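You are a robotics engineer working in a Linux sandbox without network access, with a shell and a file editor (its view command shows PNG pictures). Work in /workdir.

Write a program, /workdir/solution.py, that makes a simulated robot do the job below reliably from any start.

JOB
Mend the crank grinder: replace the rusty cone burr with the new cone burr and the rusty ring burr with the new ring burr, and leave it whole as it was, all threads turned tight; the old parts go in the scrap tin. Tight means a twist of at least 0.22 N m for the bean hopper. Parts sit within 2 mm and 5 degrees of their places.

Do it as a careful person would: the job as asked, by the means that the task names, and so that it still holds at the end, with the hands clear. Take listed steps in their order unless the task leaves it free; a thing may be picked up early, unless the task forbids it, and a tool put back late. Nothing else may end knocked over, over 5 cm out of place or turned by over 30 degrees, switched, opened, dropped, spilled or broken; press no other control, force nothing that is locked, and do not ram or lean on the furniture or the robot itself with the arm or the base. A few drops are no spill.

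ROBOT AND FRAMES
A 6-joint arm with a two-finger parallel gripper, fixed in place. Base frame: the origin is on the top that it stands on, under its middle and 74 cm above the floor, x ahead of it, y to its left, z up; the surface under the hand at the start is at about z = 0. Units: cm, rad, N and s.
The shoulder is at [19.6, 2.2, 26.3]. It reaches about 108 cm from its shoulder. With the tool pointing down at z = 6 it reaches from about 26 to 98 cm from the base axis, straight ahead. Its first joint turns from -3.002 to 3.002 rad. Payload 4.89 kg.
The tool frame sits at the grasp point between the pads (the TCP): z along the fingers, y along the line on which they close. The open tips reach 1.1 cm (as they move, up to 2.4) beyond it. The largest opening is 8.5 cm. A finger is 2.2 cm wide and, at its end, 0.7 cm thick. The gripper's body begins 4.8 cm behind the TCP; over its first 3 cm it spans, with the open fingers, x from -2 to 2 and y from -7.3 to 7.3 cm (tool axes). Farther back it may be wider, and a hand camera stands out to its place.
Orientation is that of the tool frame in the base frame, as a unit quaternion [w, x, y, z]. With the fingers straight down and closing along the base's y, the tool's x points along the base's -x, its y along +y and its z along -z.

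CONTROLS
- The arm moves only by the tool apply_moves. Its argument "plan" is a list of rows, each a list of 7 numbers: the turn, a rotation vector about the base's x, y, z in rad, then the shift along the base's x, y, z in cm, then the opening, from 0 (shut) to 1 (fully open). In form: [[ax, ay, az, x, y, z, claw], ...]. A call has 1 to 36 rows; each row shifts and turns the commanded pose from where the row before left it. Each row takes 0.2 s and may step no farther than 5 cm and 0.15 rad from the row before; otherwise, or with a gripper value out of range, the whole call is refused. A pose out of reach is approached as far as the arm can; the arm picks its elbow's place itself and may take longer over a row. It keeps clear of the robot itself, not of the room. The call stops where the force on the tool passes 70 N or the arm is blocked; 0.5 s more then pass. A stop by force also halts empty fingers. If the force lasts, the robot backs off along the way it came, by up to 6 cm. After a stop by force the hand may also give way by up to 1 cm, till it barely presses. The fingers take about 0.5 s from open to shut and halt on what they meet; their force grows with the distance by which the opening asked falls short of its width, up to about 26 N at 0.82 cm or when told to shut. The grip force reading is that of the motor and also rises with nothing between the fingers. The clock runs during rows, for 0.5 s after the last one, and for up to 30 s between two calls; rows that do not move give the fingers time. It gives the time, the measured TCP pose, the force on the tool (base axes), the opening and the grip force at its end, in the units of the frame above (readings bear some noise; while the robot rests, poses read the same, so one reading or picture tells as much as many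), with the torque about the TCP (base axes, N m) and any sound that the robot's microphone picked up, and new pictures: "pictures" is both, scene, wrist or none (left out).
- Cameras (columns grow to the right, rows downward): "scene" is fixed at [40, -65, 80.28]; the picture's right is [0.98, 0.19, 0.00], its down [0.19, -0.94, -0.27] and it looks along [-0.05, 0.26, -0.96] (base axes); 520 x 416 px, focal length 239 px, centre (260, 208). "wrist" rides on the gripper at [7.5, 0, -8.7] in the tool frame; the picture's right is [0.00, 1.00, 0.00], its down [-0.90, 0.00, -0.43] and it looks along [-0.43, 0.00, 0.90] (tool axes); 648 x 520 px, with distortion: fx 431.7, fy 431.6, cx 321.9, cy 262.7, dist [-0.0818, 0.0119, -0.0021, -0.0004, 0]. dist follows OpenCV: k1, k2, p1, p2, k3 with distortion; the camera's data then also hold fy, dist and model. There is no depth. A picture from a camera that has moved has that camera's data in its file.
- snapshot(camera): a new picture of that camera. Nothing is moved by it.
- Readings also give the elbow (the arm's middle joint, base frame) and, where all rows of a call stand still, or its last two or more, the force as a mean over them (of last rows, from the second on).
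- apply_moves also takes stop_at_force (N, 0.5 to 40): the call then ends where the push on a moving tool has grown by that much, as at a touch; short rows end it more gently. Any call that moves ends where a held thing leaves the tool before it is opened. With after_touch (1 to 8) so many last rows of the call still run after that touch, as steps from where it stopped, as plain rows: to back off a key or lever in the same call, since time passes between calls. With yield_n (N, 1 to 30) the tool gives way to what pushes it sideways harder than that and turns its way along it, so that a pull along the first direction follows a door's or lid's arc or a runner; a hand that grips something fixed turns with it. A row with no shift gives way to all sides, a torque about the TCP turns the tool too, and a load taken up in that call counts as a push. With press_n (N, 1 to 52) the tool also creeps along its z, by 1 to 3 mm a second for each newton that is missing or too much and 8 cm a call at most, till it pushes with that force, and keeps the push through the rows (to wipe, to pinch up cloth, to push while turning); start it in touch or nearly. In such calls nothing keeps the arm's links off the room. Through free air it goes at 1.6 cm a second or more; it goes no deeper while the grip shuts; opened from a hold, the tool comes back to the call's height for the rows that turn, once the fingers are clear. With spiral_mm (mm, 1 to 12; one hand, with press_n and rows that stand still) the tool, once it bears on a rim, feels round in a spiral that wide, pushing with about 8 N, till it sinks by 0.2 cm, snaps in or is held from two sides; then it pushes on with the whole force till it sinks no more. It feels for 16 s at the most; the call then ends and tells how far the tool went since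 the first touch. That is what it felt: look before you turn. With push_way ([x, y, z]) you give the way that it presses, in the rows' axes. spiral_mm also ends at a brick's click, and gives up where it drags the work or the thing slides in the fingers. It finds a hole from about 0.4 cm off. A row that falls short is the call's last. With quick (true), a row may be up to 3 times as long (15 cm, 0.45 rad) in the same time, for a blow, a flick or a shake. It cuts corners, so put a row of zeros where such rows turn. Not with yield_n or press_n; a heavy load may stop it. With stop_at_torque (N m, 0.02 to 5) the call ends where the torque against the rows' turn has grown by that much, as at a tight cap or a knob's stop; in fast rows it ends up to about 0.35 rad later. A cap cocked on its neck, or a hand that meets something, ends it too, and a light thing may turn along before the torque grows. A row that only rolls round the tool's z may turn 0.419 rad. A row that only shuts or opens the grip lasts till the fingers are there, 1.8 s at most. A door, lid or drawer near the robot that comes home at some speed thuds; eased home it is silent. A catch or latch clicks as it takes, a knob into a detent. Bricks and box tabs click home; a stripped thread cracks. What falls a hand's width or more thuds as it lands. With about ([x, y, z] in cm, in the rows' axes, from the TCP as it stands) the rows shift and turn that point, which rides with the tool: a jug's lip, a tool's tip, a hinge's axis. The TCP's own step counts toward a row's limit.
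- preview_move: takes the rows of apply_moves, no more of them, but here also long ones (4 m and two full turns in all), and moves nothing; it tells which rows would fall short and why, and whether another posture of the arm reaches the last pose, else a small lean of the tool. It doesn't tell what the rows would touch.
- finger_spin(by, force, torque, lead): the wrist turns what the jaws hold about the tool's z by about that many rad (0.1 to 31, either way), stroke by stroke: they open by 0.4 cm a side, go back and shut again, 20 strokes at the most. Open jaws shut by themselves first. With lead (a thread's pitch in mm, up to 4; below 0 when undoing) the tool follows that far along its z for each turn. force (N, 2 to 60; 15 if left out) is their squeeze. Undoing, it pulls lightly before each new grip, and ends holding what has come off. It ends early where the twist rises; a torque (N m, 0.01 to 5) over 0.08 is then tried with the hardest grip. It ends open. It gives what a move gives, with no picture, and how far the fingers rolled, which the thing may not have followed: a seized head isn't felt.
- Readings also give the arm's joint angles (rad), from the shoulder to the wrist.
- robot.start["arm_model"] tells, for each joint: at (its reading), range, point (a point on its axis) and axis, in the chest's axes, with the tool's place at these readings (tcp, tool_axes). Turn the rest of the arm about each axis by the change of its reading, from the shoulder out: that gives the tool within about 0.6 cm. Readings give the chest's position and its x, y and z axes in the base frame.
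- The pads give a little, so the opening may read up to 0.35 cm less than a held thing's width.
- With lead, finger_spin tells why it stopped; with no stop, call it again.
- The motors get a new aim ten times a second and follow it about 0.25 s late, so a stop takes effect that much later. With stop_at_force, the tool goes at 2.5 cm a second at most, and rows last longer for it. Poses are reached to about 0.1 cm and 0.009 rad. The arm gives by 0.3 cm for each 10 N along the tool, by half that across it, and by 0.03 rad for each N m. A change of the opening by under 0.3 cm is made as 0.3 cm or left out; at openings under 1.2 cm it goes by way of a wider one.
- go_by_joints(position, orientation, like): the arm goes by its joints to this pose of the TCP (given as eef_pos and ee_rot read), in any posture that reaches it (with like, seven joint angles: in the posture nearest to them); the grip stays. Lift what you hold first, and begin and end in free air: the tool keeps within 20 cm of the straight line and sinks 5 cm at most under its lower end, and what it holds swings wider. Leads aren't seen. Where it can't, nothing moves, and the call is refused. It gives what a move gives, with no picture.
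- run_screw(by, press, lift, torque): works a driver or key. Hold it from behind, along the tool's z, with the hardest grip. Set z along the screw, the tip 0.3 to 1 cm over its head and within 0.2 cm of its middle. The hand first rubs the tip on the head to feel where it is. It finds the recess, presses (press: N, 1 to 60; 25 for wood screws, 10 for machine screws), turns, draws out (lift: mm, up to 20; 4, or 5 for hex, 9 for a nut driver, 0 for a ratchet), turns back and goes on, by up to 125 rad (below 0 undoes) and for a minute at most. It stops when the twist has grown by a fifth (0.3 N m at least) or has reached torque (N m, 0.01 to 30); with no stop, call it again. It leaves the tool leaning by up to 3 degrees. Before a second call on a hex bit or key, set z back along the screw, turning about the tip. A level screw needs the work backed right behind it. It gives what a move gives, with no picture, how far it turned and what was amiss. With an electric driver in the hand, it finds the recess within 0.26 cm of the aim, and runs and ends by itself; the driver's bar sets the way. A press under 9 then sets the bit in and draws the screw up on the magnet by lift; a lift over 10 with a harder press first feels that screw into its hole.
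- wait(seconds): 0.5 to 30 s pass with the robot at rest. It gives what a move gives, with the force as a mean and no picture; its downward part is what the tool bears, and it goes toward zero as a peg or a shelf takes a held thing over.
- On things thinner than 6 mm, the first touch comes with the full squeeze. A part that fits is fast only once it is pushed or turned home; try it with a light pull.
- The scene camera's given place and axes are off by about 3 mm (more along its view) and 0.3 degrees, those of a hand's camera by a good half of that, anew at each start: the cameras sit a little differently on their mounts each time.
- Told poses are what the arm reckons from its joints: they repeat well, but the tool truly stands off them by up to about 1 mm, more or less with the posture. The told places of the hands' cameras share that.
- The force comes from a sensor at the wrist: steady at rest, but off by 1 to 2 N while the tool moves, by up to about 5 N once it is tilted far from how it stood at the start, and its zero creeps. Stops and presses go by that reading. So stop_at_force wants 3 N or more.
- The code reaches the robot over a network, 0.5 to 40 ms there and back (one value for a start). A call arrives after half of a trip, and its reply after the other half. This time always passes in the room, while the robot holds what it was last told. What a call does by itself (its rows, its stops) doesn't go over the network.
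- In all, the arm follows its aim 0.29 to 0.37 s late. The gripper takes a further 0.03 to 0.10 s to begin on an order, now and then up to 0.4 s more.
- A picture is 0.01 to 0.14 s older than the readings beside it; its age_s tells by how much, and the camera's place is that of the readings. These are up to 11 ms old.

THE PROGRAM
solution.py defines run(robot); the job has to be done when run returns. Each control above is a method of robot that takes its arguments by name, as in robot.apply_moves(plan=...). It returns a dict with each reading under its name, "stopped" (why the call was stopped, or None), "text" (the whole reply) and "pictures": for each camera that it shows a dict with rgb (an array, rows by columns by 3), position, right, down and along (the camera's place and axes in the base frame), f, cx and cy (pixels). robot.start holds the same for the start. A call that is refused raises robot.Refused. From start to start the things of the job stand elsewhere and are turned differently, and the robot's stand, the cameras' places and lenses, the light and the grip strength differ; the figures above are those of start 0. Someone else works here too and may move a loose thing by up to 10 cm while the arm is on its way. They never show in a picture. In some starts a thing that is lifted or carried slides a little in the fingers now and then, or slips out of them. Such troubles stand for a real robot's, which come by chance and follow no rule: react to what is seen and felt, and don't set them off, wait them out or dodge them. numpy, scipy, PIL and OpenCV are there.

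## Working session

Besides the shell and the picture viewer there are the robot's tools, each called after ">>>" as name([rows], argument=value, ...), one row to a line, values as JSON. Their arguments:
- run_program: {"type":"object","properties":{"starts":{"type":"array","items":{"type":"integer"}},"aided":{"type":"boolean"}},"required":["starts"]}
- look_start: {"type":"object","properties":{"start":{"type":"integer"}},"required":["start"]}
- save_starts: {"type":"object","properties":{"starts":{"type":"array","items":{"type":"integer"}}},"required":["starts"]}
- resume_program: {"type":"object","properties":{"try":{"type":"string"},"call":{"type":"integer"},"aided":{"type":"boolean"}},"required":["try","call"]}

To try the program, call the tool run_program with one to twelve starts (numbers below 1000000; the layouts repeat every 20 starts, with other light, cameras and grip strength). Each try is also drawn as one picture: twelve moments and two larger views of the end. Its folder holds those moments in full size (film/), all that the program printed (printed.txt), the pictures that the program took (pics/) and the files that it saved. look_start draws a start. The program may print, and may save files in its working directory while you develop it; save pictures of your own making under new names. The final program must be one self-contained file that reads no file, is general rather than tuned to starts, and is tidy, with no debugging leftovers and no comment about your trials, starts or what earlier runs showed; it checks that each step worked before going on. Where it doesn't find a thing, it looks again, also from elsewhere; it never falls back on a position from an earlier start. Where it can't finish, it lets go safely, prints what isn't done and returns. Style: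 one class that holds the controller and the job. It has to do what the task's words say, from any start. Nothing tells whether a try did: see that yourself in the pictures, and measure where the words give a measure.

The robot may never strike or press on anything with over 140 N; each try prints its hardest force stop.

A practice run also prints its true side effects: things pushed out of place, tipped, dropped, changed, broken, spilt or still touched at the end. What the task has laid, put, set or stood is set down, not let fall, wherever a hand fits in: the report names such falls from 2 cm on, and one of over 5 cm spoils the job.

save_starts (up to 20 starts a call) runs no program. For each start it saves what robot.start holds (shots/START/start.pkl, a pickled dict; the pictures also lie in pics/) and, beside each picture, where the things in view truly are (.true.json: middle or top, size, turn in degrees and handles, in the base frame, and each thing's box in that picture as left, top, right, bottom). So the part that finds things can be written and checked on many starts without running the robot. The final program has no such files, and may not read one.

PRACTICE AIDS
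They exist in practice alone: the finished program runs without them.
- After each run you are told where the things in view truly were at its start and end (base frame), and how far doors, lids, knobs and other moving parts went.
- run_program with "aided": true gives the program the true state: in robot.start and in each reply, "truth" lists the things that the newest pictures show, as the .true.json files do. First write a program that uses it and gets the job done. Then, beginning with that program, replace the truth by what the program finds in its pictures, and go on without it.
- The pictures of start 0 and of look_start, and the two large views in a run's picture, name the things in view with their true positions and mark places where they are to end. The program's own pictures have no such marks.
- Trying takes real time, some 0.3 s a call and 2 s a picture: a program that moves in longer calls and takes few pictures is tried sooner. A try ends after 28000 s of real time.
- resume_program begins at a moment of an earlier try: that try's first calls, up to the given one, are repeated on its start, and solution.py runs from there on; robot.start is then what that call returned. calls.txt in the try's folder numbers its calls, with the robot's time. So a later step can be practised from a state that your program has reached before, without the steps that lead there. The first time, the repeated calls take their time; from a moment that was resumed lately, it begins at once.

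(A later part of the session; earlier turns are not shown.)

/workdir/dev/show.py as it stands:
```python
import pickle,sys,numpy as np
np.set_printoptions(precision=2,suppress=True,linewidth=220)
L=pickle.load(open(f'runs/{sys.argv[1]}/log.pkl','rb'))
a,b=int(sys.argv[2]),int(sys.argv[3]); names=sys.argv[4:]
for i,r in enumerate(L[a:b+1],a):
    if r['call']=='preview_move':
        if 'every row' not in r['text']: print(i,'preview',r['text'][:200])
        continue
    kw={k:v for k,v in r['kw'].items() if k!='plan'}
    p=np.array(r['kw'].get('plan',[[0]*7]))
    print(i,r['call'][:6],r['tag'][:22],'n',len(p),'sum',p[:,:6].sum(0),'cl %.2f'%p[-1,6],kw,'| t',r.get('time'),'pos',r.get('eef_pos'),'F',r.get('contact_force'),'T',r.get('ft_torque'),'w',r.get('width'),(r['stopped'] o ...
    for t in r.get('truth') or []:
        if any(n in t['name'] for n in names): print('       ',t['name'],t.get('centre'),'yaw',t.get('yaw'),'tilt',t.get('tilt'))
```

>>> run_program(starts=[40,41,42,44,47,51,54,57,58,59], aided=true)

```text
start 40: the program ran to its end; ended at 896 s after 497 calls; force stops 1, the hardest at 70 N; side effects: ring burr worn was dropped, not set down; picture: runs/033_start40/film.png
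truly, at the start (base frame, cm): new cone burr middle [46.0, -25.3, 2.8], turned 102.0 degrees; new ring burr middle [38.3, -0.6, 2.6], turned -154.0 degrees; bean hopper middle [53.4, -18.7, 17.8], turned -45.0 degrees; rusty cone burr middle [53.4, -18.7, 15.3], turned -45.0 degrees; rusty ring burr middle [53.4, -18.7, 15.1], turned -45.0 degrees; scrap tin top [63.6, -33.2, 1.5], turned -45.0 degrees; crank grinder middle [54.4, -17.7, 8.3], turned -45.0 degrees; grinder crank middle [62.5, -19.7, 8.1], turned to 0.0 degrees (shut 0.0, open 360.0); grinder repair board middle [54.1, -18.0, 0.6], turned -45.0 degrees
truly, at the end (base frame, cm): bean hopper middle [53.2, -18.5, 17.7], turned -150.0 degrees; rusty cone burr middle [67.9, -31.8, 3.2], turned -78.0 degrees; rusty ring burr middle [62.1, -32.1, 3.7], turned 96.0 degrees; scrap tin top [64.1, -33.8, 1.5], turned -45.0 degrees; grinder crank middle [62.2, -19.8, 8.1], turned to 0.0 degrees (shut 0.0, open 360.0); scrap tin middle [64.1, -33.8, 2.2], turned -45.0 degrees; crank grinder middle [54.3, -17.5, 8.3], turned -47.0 degrees; grinder repair board middle [54.1, -18.0, 0.6], turned -45.0 degrees; grinder leaflet middle [98.9, -22.5, 13.3], turned -44.0 degrees
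truly, parts that move: grinder crank turns from 0 (shut) to 360 (open) degrees: 0 at the start, 0 to 0 on the way, 0 at the end
The grinder is mended. OK 0.0/1 0.0/1 0.1/257 real 877 cpu 84 | setbacks 6

start 41: the program ran to its end; ended at 624 s after 317 calls; force stops 0; side effects: none; picture: runs/033_start41/film.png
truly, at the start (base frame, cm): new cone burr middle [71.6, -17.4, 2.8], turned 154.0 degrees; new ring burr middle [85.4, -29.4, 1.6], turned -4.0 degrees; bean hopper middle [59.0, -24.5, 17.8], turned -180.0 degrees; scrap tin top [41.5, -21.5, 1.5], turned -180.0 degrees; grinder crank middle [51.9, -30.3, 8.1], turned to 0.0 degrees (shut 0.0, open 360.0); scrap tin middle [41.5, -21.5, 2.2], turned -180.0 degrees; crank grinder middle [59.0, -26.0, 8.3], turned -180.0 degrees; grinder leaflet middle [26.1, -53.8, 13.3], turned -180.0 degrees
truly, at the end (base frame, cm): bean hopper middle [58.9, -24.4, 17.8], turned -105.0 degrees; rusty cone burr middle [41.3, -24.6, 3.2], turned 45.0 degrees; rusty ring burr middle [41.3, -18.5, 3.0], turned -157.0 degrees; scrap tin top [41.5, -21.5, 1.5], turned 180.0 degrees; grinder crank middle [51.9, -30.3, 8.1], turned to 0.0 degrees (shut 0.0, open 360.0); scrap tin middle [41.5, -21.5, 2.2], turned 180.0 degrees; crank grinder middle [58.9, -25.9, 8.3], turned -179.0 degrees; grinder repair board middle [59.0, -25.5, 0.6], turned 180.0 degrees; grinder leaflet middle [26.1, -53.8, 13.3], turned -180.0 degrees
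truly, parts that move: grinder crank turns from 0 (shut) to 360 (open) degrees: 0 at the start, 0 to 0 on the way, 0 at the end
The grinder is mended. OK 0.0/-3 0.0/0 0.0/74 real 620 cpu 56 | setbacks 2

start 42: the program ran to its end; ended at 670 s after 186 calls; force stops 0; side effects: grinder hopper on the floor; picture: runs/033_start42/film.png
truly, at the start (base frame, cm): new cone burr middle [24.4, -43.3, 2.8], turned 45.0 degrees; new ring burr middle [40.7, -39.9, 2.6], turned 111.0 degrees; bean hopper middle [29.5, -56.0, 17.8], turned -90.0 degrees; rusty cone burr middle [29.5, -56.0, 15.3], turned -90.0 degrees; rusty ring burr middle [29.5, -56.0, 15.1], turned -90.0 degrees; scrap tin top [26.5, -73.5, 1.5], turned -90.0 degrees
truly, at the end (base frame, cm): new cone burr middle [24.4, -43.3, 2.8], turned 45.0 degrees; new ring burr middle [40.7, -39.9, 2.6], turned 111.0 degrees; bean hopper middle [52.0, 221.7, -71.0], turned 78.0 degrees; rusty cone burr middle [29.4, -56.0, 15.3], turned -90.0 degrees; rusty ring burr middle [29.5, -56.0, 15.1], turned -90.0 degrees; scrap tin top [26.5, -73.5, 1.5], turned -90.0 degrees; crank grinder middle [31.0, -56.0, 8.3], turned -90.0 degrees; grinder crank middle [35.2, -63.1, 8.1], turned to 0.0 degrees (shut 0.0, open 360.0); grinder repair board middle [30.5, -56.0, 0.6], turned -90.0 degrees; scrap tin middle [26.5, -73.5, 2.2], turned -90.0 degrees
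truly, parts that move: grinder crank turns from 0 (shut) to 360 (open) degrees: 0 at the start, 0 to 0 on the way, 0 at the end
Stopped: too many setbacks. Not done: take the hopper off; put the rusty ring burr in the  BAD 18.5/15 23.3/21 292.4/168 real 771 cpu 273 | setbacks 14

start 44: the program ran to its end; ended at 1003 s after 503 calls; force stops 0; side effects: cone burr worn was dropped, not set down; picture: runs/033_start44/film.png
truly, at the start (base frame, cm): new cone burr middle [48.5, -23.1, 2.8], turned -85.0 degrees; new ring burr middle [56.9, -2.7, 2.6], turned 167.0 degrees; bean hopper middle [60.5, -18.7, 17.8], turned -45.0 degrees; rusty ring burr middle [60.5, -18.7, 15.1], turned -45.0 degrees; scrap tin top [70.7, -33.2, 1.5], turned -45.0 degrees
truly, at the end (base frame, cm): new cone burr middle [48.5, -23.1, 2.8], turned -85.0 degrees; new ring burr middle [56.9, -2.7, 2.6], turned 167.0 degrees; bean hopper middle [43.8, -9.8, 5.1], turned -17.0 degrees; rusty cone burr middle [69.3, -20.2, 2.2], turned -65.0 degrees; rusty ring burr middle [70.5, -34.9, 3.7], turned 47.0 degrees; scrap tin top [70.9, -33.4, 1.5], turned -46.0 degrees; grinder crank middle [69.5, -19.7, 8.1], turned to 0.0 degrees (shut 0.0, open 360.0); crank grinder middle [61.5, -17.7, 8.3], turned -45.0 degrees; grinder repair board middle [61.2, -18.0, 0.6], turned -45.0 degrees; scrap tin middle [70.9, -33.4, 2.2], turned -46.0 degrees; grinder leaflet middle [103.2, -20.0, 13.3], turned -46.0 degrees
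truly, parts that move: grinder crank turns from 0 (shut) to 360 (open) degrees: 0 at the start, 0 to 0 on the way, 0 at the end
Stopped: too many setbacks. Not done: put the rusty cone burr in the tin; fit the new cone BAD 17.8/20 20.7/32 22.8/28 real 933 cpu 188 | setbacks 18

start 47: the program ran to its end; ended at 746 s after 353 calls; force stops 0; side effects: none; picture: runs/033_start47/film.png
truly, at the start (base frame, cm): new cone burr middle [49.0, -65.8, 2.8], turned 95.0 degrees; new ring burr middle [34.0, -53.1, 2.6], turned 49.0 degrees; bean hopper middle [24.4, -59.0, 17.8], turned 135.0 degrees; rusty cone burr middle [24.4, -59.0, 15.3], turned 135.0 degrees; rusty ring burr middle [24.4, -59.0, 15.1], turned 135.0 degrees; scrap tin top [14.2, -44.5, 1.5], turned 135.0 degrees; grinder crank middle [15.3, -58.1, 8.1], turned to 0.0 degrees (shut 0.0, open 360.0); crank grinder middle [23.3, -60.1, 8.3], turned 135.0 degrees
truly, at the end (base frame, cm): new cone burr middle [24.4, -58.8, 15.3], turned 74.0 degrees; new ring burr middle [24.4, -58.8, 15.1], turned 134.0 degrees; bean hopper middle [24.4, -58.8, 17.8], turned -67.0 degrees; rusty cone burr middle [12.1, -46.6, 3.2], turned 90.0 degrees; rusty ring burr middle [16.3, -42.3, 3.0], turned 67.0 degrees; scrap tin top [14.2, -44.5, 1.5], turned 135.0 degrees; grinder crank middle [15.3, -58.1, 8.1], turned to 0.0 degrees (shut 0.0, open 360.0); scrap tin middle [14.2, -44.5, 2.2], turned 135.0 degrees; crank grinder middle [23.4, -59.9, 8.3], turned 136.0 degrees; grinder repair board middle [23.7, -59.7, 0.6], turned 135.0 degrees; grinder leaflet middle [-18.4, -58.2, 13.3], turned 136.0 degrees
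truly, parts that move: grinder crank turns from 0 (shut) to 360 (open) degrees: 0 at the start, 0 to 0 on the way, 0 at the end
The grinder is mended. OK 0.0/-2 0.0/-2 0.0/157 real 747 cpu 37 | setbacks 3

start 51: the program ran to its end; ended at 677 s after 349 calls; force stops 0; side effects: none; picture: runs/033_start51/film.png
truly, at the start (base frame, cm): new cone burr middle [74.8, -17.5, 2.8], turned -107.0 degrees; new ring burr middle [77.3, -30.3, 2.6], turned 9.0 degrees; bean hopper middle [54.0, -29.5, 17.8], turned -180.0 degrees; rusty cone burr middle [54.0, -29.5, 15.3], turned 180.0 degrees; rusty ring burr middle [54.0, -29.5, 15.1], turned -180.0 degrees; scrap tin top [36.5, -26.5, 1.5], turned -180.0 degrees; crank grinder middle [54.0, -31.0, 8.3], turned -180.0 degrees; grinder crank middle [46.9, -35.3, 8.1], turned to 0.0 degrees (shut 0.0, open 360.0)
truly, at the end (base frame, cm): bean hopper middle [53.7, -29.3, 17.7], turned 39.0 degrees; rusty cone burr middle [36.5, -29.5, 3.2], turned -122.0 degrees; rusty ring burr middle [36.5, -23.5, 3.0], turned 132.0 degrees; scrap tin top [36.5, -26.5, 1.5], turned -180.0 degrees; grinder crank middle [46.8, -35.3, 8.1], turned to 0.0 degrees (shut 0.0, open 360.0); crank grinder middle [53.8, -30.8, 8.3], turned -178.0 degrees; scrap tin middle [36.5, -26.5, 2.2], turned -180.0 degrees; grinder repair board middle [54.0, -30.5, 0.6], turned -180.0 degrees; grinder leaflet middle [20.8, -58.9, 13.3], turned 180.0 degrees
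truly, parts that move: grinder crank turns from 0 (shut) to 360 (open) degrees: 0 at the start, 0 to 0 on the way, 0 at the end
The grinder is mended. OK 0.0/3 0.0/2 0.1/217 real 676 cpu 39 | setbacks 8

start 54: the program ran to its end; ended at 82 s after 807 calls; force stops 0; side effects: none; picture: runs/033_start54/film.png
truly, at the start (base frame, cm): new cone burr middle [32.8, 41.6, 2.8], turned -90.0 degrees; new ring burr middle [32.6, 49.1, 2.6], turned 27.0 degrees; bean hopper middle [20.5, 56.0, 17.8], turned 90.0 degrees; rusty cone burr middle [20.5, 56.0, 15.3], turned 90.0 degrees; rusty ring burr middle [20.5, 56.0, 15.1], turned 90.0 degrees; scrap tin top [23.5, 73.5, 1.5], turned 90.0 degrees; crank grinder middle [19.0, 56.0, 8.3], turned 90.0 degrees; grinder crank middle [14.7, 63.1, 8.1], turned to 0.0 degrees (shut 0.0, open 360.0)
truly, at the end (base frame, cm): new cone burr middle [32.8, 41.6, 2.8], turned -90.0 degrees; new ring burr middle [32.6, 49.1, 2.6], turned 27.0 degrees; bean hopper middle [20.5, 56.0, 17.8], turned 90.0 degrees; rusty cone burr middle [20.5, 56.0, 15.3], turned 90.0 degrees; rusty ring burr middle [20.5, 56.0, 15.1], turned 90.0 degrees; scrap tin top [23.5, 73.5, 1.5], turned 90.0 degrees; crank grinder middle [19.0, 56.0, 8.3], turned 90.0 degrees; grinder repair board middle [19.5, 56.0, 0.6], turned 90.0 degrees; grinder crank middle [14.7, 63.1, 8.1], turned to 0.0 degrees (shut 0.0, open 360.0)
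truly, parts that move: grinder crank turns from 0 (shut) to 360 (open) degrees: 0 at the start, 0 to 0 on the way, 0 at the end
Stopped: too many setbacks. Not done: take the hopper off; put the rusty ring burr in the  BAD 22.7/0 18.7/-63 0.0/0 real 185 cpu 43 | setbacks 14

start 57: the program ran to its end; ended at 692 s after 350 calls; force stops 0; side effects: none; picture: runs/033_start57/film.png
truly, at the start (base frame, cm): new cone burr middle [48.4, -66.5, 2.8], turned 136.0 degrees; new ring burr middle [34.7, -70.4, 2.6], turned -27.0 degrees; bean hopper middle [31.5, -52.0, 17.8], turned 135.0 degrees; rusty cone burr middle [31.5, -52.0, 15.3], turned 135.0 degrees; rusty ring burr middle [31.5, -52.0, 15.1], turned 135.0 degrees; scrap tin top [21.2, -37.5, 1.5], turned 135.0 degrees
truly, at the end (base frame, cm): new ring burr middle [31.5, -51.9, 15.1], turned 133.0 degrees; bean hopper middle [31.5, -51.9, 17.7], turned -154.0 degrees; rusty cone burr middle [19.1, -39.6, 3.2], turned 90.0 degrees; rusty ring burr middle [23.4, -35.3, 3.0], turned 158.0 degrees; scrap tin top [21.2, -37.5, 1.5], turned 135.0 degrees; grinder crank middle [22.4, -51.0, 8.1], turned to 0.0 degrees (shut 0.0, open 360.0); crank grinder middle [30.4, -52.9, 8.3], turned 135.0 degrees; scrap tin middle [21.2, -37.5, 2.2], turned 135.0 degrees; grinder repair board middle [30.8, -52.7, 0.6], turned 135.0 degrees; grinder leaflet middle [-12.3, -49.1, 13.3], turned 135.0 degrees
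truly, parts that move: grinder crank turns from 0 (shut) to 360 (open) degrees: 0 at the start, 0 to 0 on the way, 0 at the end
The grinder is mended. OK 0.1/-2 0.1/-2 0.1/71 real 682 cpu 36 | setbacks 2

start 58: the program ran to its end; ended at 1085 s after 333 calls; force stops 1, the hardest at 116 N; side effects: none; picture: runs/033_start58/film.png
truly, at the start (base frame, cm): new cone burr middle [40.3, -75.8, 2.8], turned 5.0 degrees; new ring burr middle [41.0, -46.0, 2.6], turned -109.0 degrees; bean hopper middle [31.5, -52.0, 17.8], turned 135.0 degrees; rusty cone burr middle [31.5, -52.0, 15.3], turned 135.0 degrees; rusty ring burr middle [31.5, -52.0, 15.1], turned 135.0 degrees; scrap tin top [21.2, -37.5, 1.5], turned 135.0 degrees; crank grinder middle [30.4, -53.0, 8.3], turned 135.0 degrees
truly, at the end (base frame, cm): new cone burr middle [40.3, -75.8, 2.8], turned 5.0 degrees; new ring burr middle [41.7, -44.0, 2.6], turned -118.0 degrees; bean hopper middle [-5.1, -37.6, 3.0], turned -45.0 degrees; rusty cone burr middle [31.2, -48.6, 15.3], turned 170.0 degrees; rusty ring burr middle [31.2, -48.6, 15.1], turned 169.0 degrees; scrap tin top [21.2, -37.5, 1.5], turned 135.0 degrees; crank grinder middle [30.9, -50.0, 8.3], turned 170.0 degrees; grinder crank middle [23.2, -53.0, 8.1], turned to -0.7 degrees (shut 0.0, open 360.0); grinder repair board middle [30.8, -52.7, 0.6], turned 135.0 degrees; scrap tin middle [21.2, -37.5, 2.2], turned 135.0 degrees
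truly, parts that move: grinder crank turns from 0 (shut) to 360 (open) degrees: 0 at the start, -0.7 to 0 on the way, -0.7 at the end
Stopped: too many setbacks. Not done: take the hopper off; put the rusty ring burr in the  BAD 31.4/15 17.0/72 40.7/145 real 1171 cpu 392 | setbacks 14

start 59: the program ran to its end; ended at 2531 s after 652 calls; force stops 0; side effects: none; picture: runs/033_start59/film.png
truly, at the start (base frame, cm): new cone burr middle [17.2, -33.4, 2.8], turned 90.0 degrees; new ring burr middle [19.1, -42.5, 2.6], turned 79.0 degrees; bean hopper middle [29.5, -46.0, 17.8], turned -90.0 degrees; rusty ring burr middle [29.5, -46.0, 15.1], turned -90.0 degrees; scrap tin top [26.5, -63.5, 1.5], turned -90.0 degrees
truly, at the end (base frame, cm): new cone burr middle [29.5, -45.9, 15.3], turned 149.0 degrees; new ring burr middle [29.6, -45.9, 15.1], turned -92.0 degrees; bean hopper middle [29.5, -45.9, 17.6], turned 58.0 degrees; rusty cone burr middle [29.6, -63.5, 3.2], turned -120.0 degrees; rusty ring burr middle [23.5, -63.5, 3.0], turned -113.0 degrees; scrap tin top [26.5, -63.5, 1.5], turned -90.0 degrees; crank grinder middle [31.0, -45.9, 8.3], turned -91.0 degrees; grinder crank middle [35.2, -53.1, 8.1], turned to -0.0 degrees (shut 0.0, open 360.0); grinder repair board middle [30.5, -46.0, 0.6], turned -90.0 degrees; scrap tin middle [26.5, -63.5, 2.2], turned -90.0 degrees
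truly, parts that move: grinder crank turns from 0 (shut) to 360 (open) degrees: 0 at the start, 0 to 0 on the way, -0 at the end
Stopped: too many setbacks. Not done: screw the hopper on tight; check that the rusty ring OK 0.0/0 0.1/-1 0.2/149 real 3012 cpu 61 | setbacks 6
```

```bash
cd /workdir; echo == 54; tail -n +8 runs/033_start54/trace.txt | cut -c1-200 | head -8; python3 dev/show.py 033_start54 20 100 | cut -c1-260 | awk 'NR<8 || NR%15==0'; echo == 59; grep -v survey runs/033_start59/trace.txt | grep "hopper\|Trying\|DROP" | tail -n +6 | cut -c1-190 | head -50
```

```text
== 54
  [22 t35 c12.0] survey: mount [ 0.02 -0.05  0.21] [-0.07  0.13 -0.14] | grinder err [ 0.14  0.   -0.05] tilt 0/0 yaw 90.0 | scrap tin err [0.14 0.03 0.  ] tilt 0/0 yaw 90.0 | bean hopper err [ 0.13 -
Trying again to take the hopper off: the hand finds no clear way.
Trying again to take the hopper off: the hand finds no clear way.
Trying again to take the hopper off: the hand finds no clear way.
Trying again to take the hopper off: the hand finds no clear way.
Trying again to take the hopper off: the hand finds no clear way.
Trying again to take the hopper off: the hand finds no clear way.
Trying again to take the hopper off: the hand finds no clear way.
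21 apply_ survey: n 15 sum [-0.   -0.    1.97  8.36 -5.56  0.01] cl 1.00 {} | t 34.1 pos [22.02, 33.39, 30.11] F [-0.5, -0.3, -0.4] T [0.04, -0.07, -0.03] w 8.5  []
22 apply_ survey: n 1 sum [0. 0. 0. 0. 0. 0.] cl 1.00 {'pictures': 'wrist'} | t 34.9 pos [22.01, 33.39, 30.11] F [-0.2, 0.0, -0.4] T [-0.01, -0.01, -0.01] w 8.5  []
23 preview would fall short: row 1 (row 1: the arm would meet the robot's body; short by 0.7 cm and 0.0 rad; another posture of the arm reaches the last pose)
24 preview would fall short: row 1 (row 1: the arm would meet the robot's body; short by 0.7 cm and 0.0 rad; another posture of the arm reaches the last pose)
25 preview would fall short: row 1 (row 1: the arm would meet the robot's body; short by 0.7 cm and 0.0 rad; another posture of the arm reaches the last pose)
26 preview would fall short: row 1 (row 1: the arm would meet the robot's body; short by 0.7 cm and 0.0 rad; another posture of the arm reaches the last pose)
27 preview would fall short: row 1 (row 1: the arm would meet the robot's body; short by 0.7 cm and 0.0 rad; another posture of the arm reaches the last pose)
35 preview would fall short: row 1 (row 1: the arm would meet the robot's body; short by 4.6 cm and 0.0 rad; another posture of the arm reaches the last pose)
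50 preview would fall short: row 1 (row 1: the arm would meet the robot's body; short by 8.3 cm and 0.0 rad; another posture of the arm reaches the last pose)
65 preview would fall short: row 1, 2, 3 (row 1: the arm would meet the robot's body; short by 6.6 cm and 0.0 rad; another posture of the arm reaches the last pose)
80 preview would fall short: row 1 (row 1: the arm would meet the robot's body; short by 0.7 cm and 0.0 rad; another posture of the arm reaches the last pose)
95 preview would fall short: row 1, 2 (row 1: the arm would meet the robot's body; short by 4.6 cm and 0.0 rad; another posture of the arm reaches the last pose)
== 59
  DROP rusty ring burr at G [-0.1 -0.1 21.9]
Trying again to put the rusty ring burr in the tin: it slipped out of the fingers.
  DROP new cone burr at G [-12.6 -12.2  21.2]
Trying again to fit the new cone burr: it slipped out of the fingers.
  DROP new ring burr at G [ -3.6 -10.4   4.5]
Trying again to fit the new ring burr: it slipped out of the fingers.
  [297 t554 c0.4] inspect:bean hopper True 0.85 G[-18.    0.5   5.1] z 1.07 err [-0.06  0.08 -0.03] tilt 0/0 yaw -30.0
  [306 t568 c0.4] pick_up:bean hopper w 5.92 grip [ 0.02 -0.    5.62] skew 0.1 lean 0 roll -0.4
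Trying again to screw the hopper on tight: it slipped out of the fingers.
  [322 t592 c1.9] search:bean hopper 1 tilts reach 13: 0.73 at G[-18.3 -11.4   5.1] err [-0.08  0.01 -0.02] tilt 0/180 yaw 156.0
  [329 t604 c0.4] inspect:bean hopper True 0.75 G[-18.4 -11.4   5.1] z 1.10 err [-0.06  0.03  0.  ] tilt 0/180 yaw 156.0
  [338 t619 c0.4] pick_up:bean hopper w 5.92 grip [0.04 0.   5.71] skew 0.2 lean 0 roll 0.2
  [342 t623 c0.2] measure_grip:bean hopper 0.48 grip [ 0.1  -0.01  6.46] skew 9.0 err [-0.26 -0.48 -0.39] tilt 9/180 yaw 143.0
Trying again to screw the hopper on tight: the bean hopper has shifted in the fingers.
  [347 t630 c0.1] measure_grip:bean hopper 0.64 grip [ 0.07 -0.01  6.12] skew 0.1 err [-0.05  0.09  0.04] tilt 9/172 yaw -164.0
Trying again to screw the hopper on tight: the bean hopper has shifted in the fingers.
  [352 t636 c0.0] measure_grip:bean hopper 0.58 grip [ 0.   -0.06  6.17] skew 0.2 err [-0.02  0.04 -0.06] tilt 0/180 yaw 128.0
  [355 t641 c0.0] lower:bean hopper above -0.04 z 14.96 err [-0.04  0.04 -0.04] tilt 0/180 yaw 128.0
  [356 t645 c0.2] bring_to_axis:bean hopper SPIRAL z 13.57 err [-0.09  0.07 -0.03] tilt 0/180 yaw 128.0 time: 645.2
  [368 t786 c0.9] inspect:bean hopper True 0.74 G[-0.1 -0.1 17.6] z 13.56 err [-0.04  0.07 -0.04] tilt 0/180 yaw 152.0 | grinder err [-0.03  0.17 -0.05] tilt 0/0 yaw -91.0 off [-0.   -0.02]
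  [378 t812 c0.2] pick_up:bean hopper w 5.92 grip [ 0.04 -0.    5.77] skew 0.0 lean 0 roll -2.6
  [382 t816 c0.2] measure_grip:bean hopper 0.41 grip [0.16 0.01 5.69] skew 0.8 err [-0.01  0.04  0.2 ] tilt 1/180 yaw -70.0
  [385 t821 c0.0] lower:bean hopper above 0.23 z 15.23 err [-0.11 -0.02  0.23] tilt 0/179 yaw -70.0
  [386 t825 c0.3] bring_to_axis:bean hopper SPIRAL z 13.80 err [-0.06 -0.01  0.2 ] tilt 0/180 yaw -70.0 time: 825.0
  [399 t959 c1.0] inspect:bean hopper True 0.74 G[-0.  -0.  17.6] z 13.58 err [-0.07  0.04 -0.02] tilt 0/180 yaw -45.0 | grinder err [-0.01  0.03 -0.05] tilt 0/0 yaw -91.0 off [0.   0.04]
  [409 t981 c0.2] pick_up:bean hopper w 5.92 grip [ 0.02 -0.    5.63] skew 0.1 lean 0 roll -2.6
  [413 t988 c0.1] measure_grip:bean hopper 0.47 grip [ 0.05 -0.06  5.65] skew 0.1 err [-0.09 -0.05 -0.09] tilt 0/180 yaw 15.0
  [416 t995 c0.0] lower:bean hopper above -1.44 z 13.56 err [-0.12  0.04 -0.04] tilt 0/180 yaw 15.0
  [427 t1133 c1.2] inspect:bean hopper True 0.73 G[-0.  -0.  17.6] z 13.61 err [-0.09  0.02  0.01] tilt 0/180 yaw 38.0 | grinder err [ 0.    0.01 -0.05] tilt 0/0 yaw -91.0 off [0.   0.01]
  [437 t1165 c0.2] pick_up:bean hopper w 5.88 grip [ 0.02 -0.    5.64] skew 0.4 lean 0 roll -2.6
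  [441 t1170 c0.2] measure_grip:bean hopper 0.44 grip [0.09 0.02 5.64] skew 0.7 err [0.03 0.02 0.02] tilt 0/180 yaw -157.0
  [444 t1176 c0.0] lower:bean hopper above -1.39 z 13.61 err [0.03 0.05 0.01] tilt 0/180 yaw -157.0
  [455 t1306 c1.0] inspect:bean hopper True 0.71 G[-0.  -0.1 17.6] z 13.59 err [-0.03  0.03 -0.01] tilt 0/180 yaw -132.0 | grinder err [-0.1   0.02 -0.05] tilt 0/0 yaw -91.0 off [ 0.01 -0.02
  [465 t1339 c0.2] pick_up:bean hopper w 5.92 grip [ 0.03 -0.    5.61] skew 0.2 lean 0 roll -2.7
  [469 t1344 c0.2] measure_grip:bean hopper 0.62 grip [ 0.06 -0.    5.76] skew 0.2 err [-0.01  0.05 -0.04] tilt 0/180 yaw 34.0
  [472 t1351 c0.0] lower:bean hopper above -1.46 z 13.54 err [-0.01  0.03 -0.06] tilt 0/180 yaw 34.0
  [483 t1481 c1.0] inspect:bean hopper True 0.75 G[-0.1  0.  17.6] z 13.56 err [-0.04  0.09 -0.04] tilt 0/180 yaw 59.0 | grinder err [-0.04  0.07 -0.05] tilt 0/0 yaw -91.0 off [-0.01 -0.  ]
  [493 t1513 c0.2] pick_up:bean hopper w 5.92 grip [0.01 0.   5.61] skew 0.0 lean 1 roll -2.7
  [497 t1521 c0.2] measure_grip:bean hopper 0.47 grip [-0.08 -0.06  5.67] skew 0.4 err [-0.07  0.08 -0.05] tilt 1/179 yaw 134.0
  [500 t1527 c0.0] lower:bean hopper above -1.44 z 13.56 err [-0.06  0.09 -0.04] tilt 0/180 yaw 134.0
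  [512 t1667 c0.9] inspect:bean hopper True 0.74 G[ 0.  -0.  17.6] z 13.59 err [-0.06  0.09 -0.01] tilt 0/180 yaw 159.0 | grinder err [-0.06  0.02 -0.05] tilt 0/0 yaw -91.0 off [ 0.05 -0.01]
  [522 t1699 c0.2] pick_up:bean hopper w 5.88 grip [ 0.02 -0.    5.63] skew 0.0 lean 0 roll -2.6
  [526 t1704 c0.1] measure_grip:bean hopper 0.41 grip [ 0.07 -0.01  5.6 ] skew 0.7 err [-0.03  0.06  0.06] tilt 1/180 yaw -22.0
  [529 t1709 c0.0] lower:bean hopper above 0.08 z 15.09 err [-0.03  0.06  0.09] tilt 0/179 yaw -22.0
  [530 t1712 c0.3] bring_to_axis:bean hopper SPIRAL z 13.62 err [-0.09  0.06  0.02] tilt 0/180 yaw -22.0 time: 1712.5
  [541 t1845 c0.9] inspect:bean hopper True 0.74 G[-0.  -0.  17.6] z 13.60 err [-0.06  0.03  0.  ] tilt 0/180 yaw 0.0 | grinder err [-0.05  0.02 -0.05] tilt 0/0 yaw -91.0 off [ 0.01 -0.01]
  [551 t1868 c0.2] pick_up:bean hopper w 5.92 grip [-0.04 -0.    5.62] skew 0.1 lean 0 roll -2.6
  [555 t1872 c0.0] measure_grip:bean hopper 0.58 grip [-0.13  0.07  5.63] skew 0.5 err [-0.    0.03  0.  ] tilt 0/180 yaw 90.0
  [558 t1878 c0.0] lower:bean hopper above -1.39 z 13.61 err [-0.1   0.03  0.01] tilt 0/180 yaw 90.0
  [571 t2011 c1.1] inspect:bean hopper True 0.75 G[-0.1  0.  17.6] z 13.56 err [-0.01  0.08 -0.04] tilt 0/180 yaw 113.0 | grinder err [-0.02  0.07 -0.05] tilt 0/0 yaw -91.0 off [0. 0.]
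```

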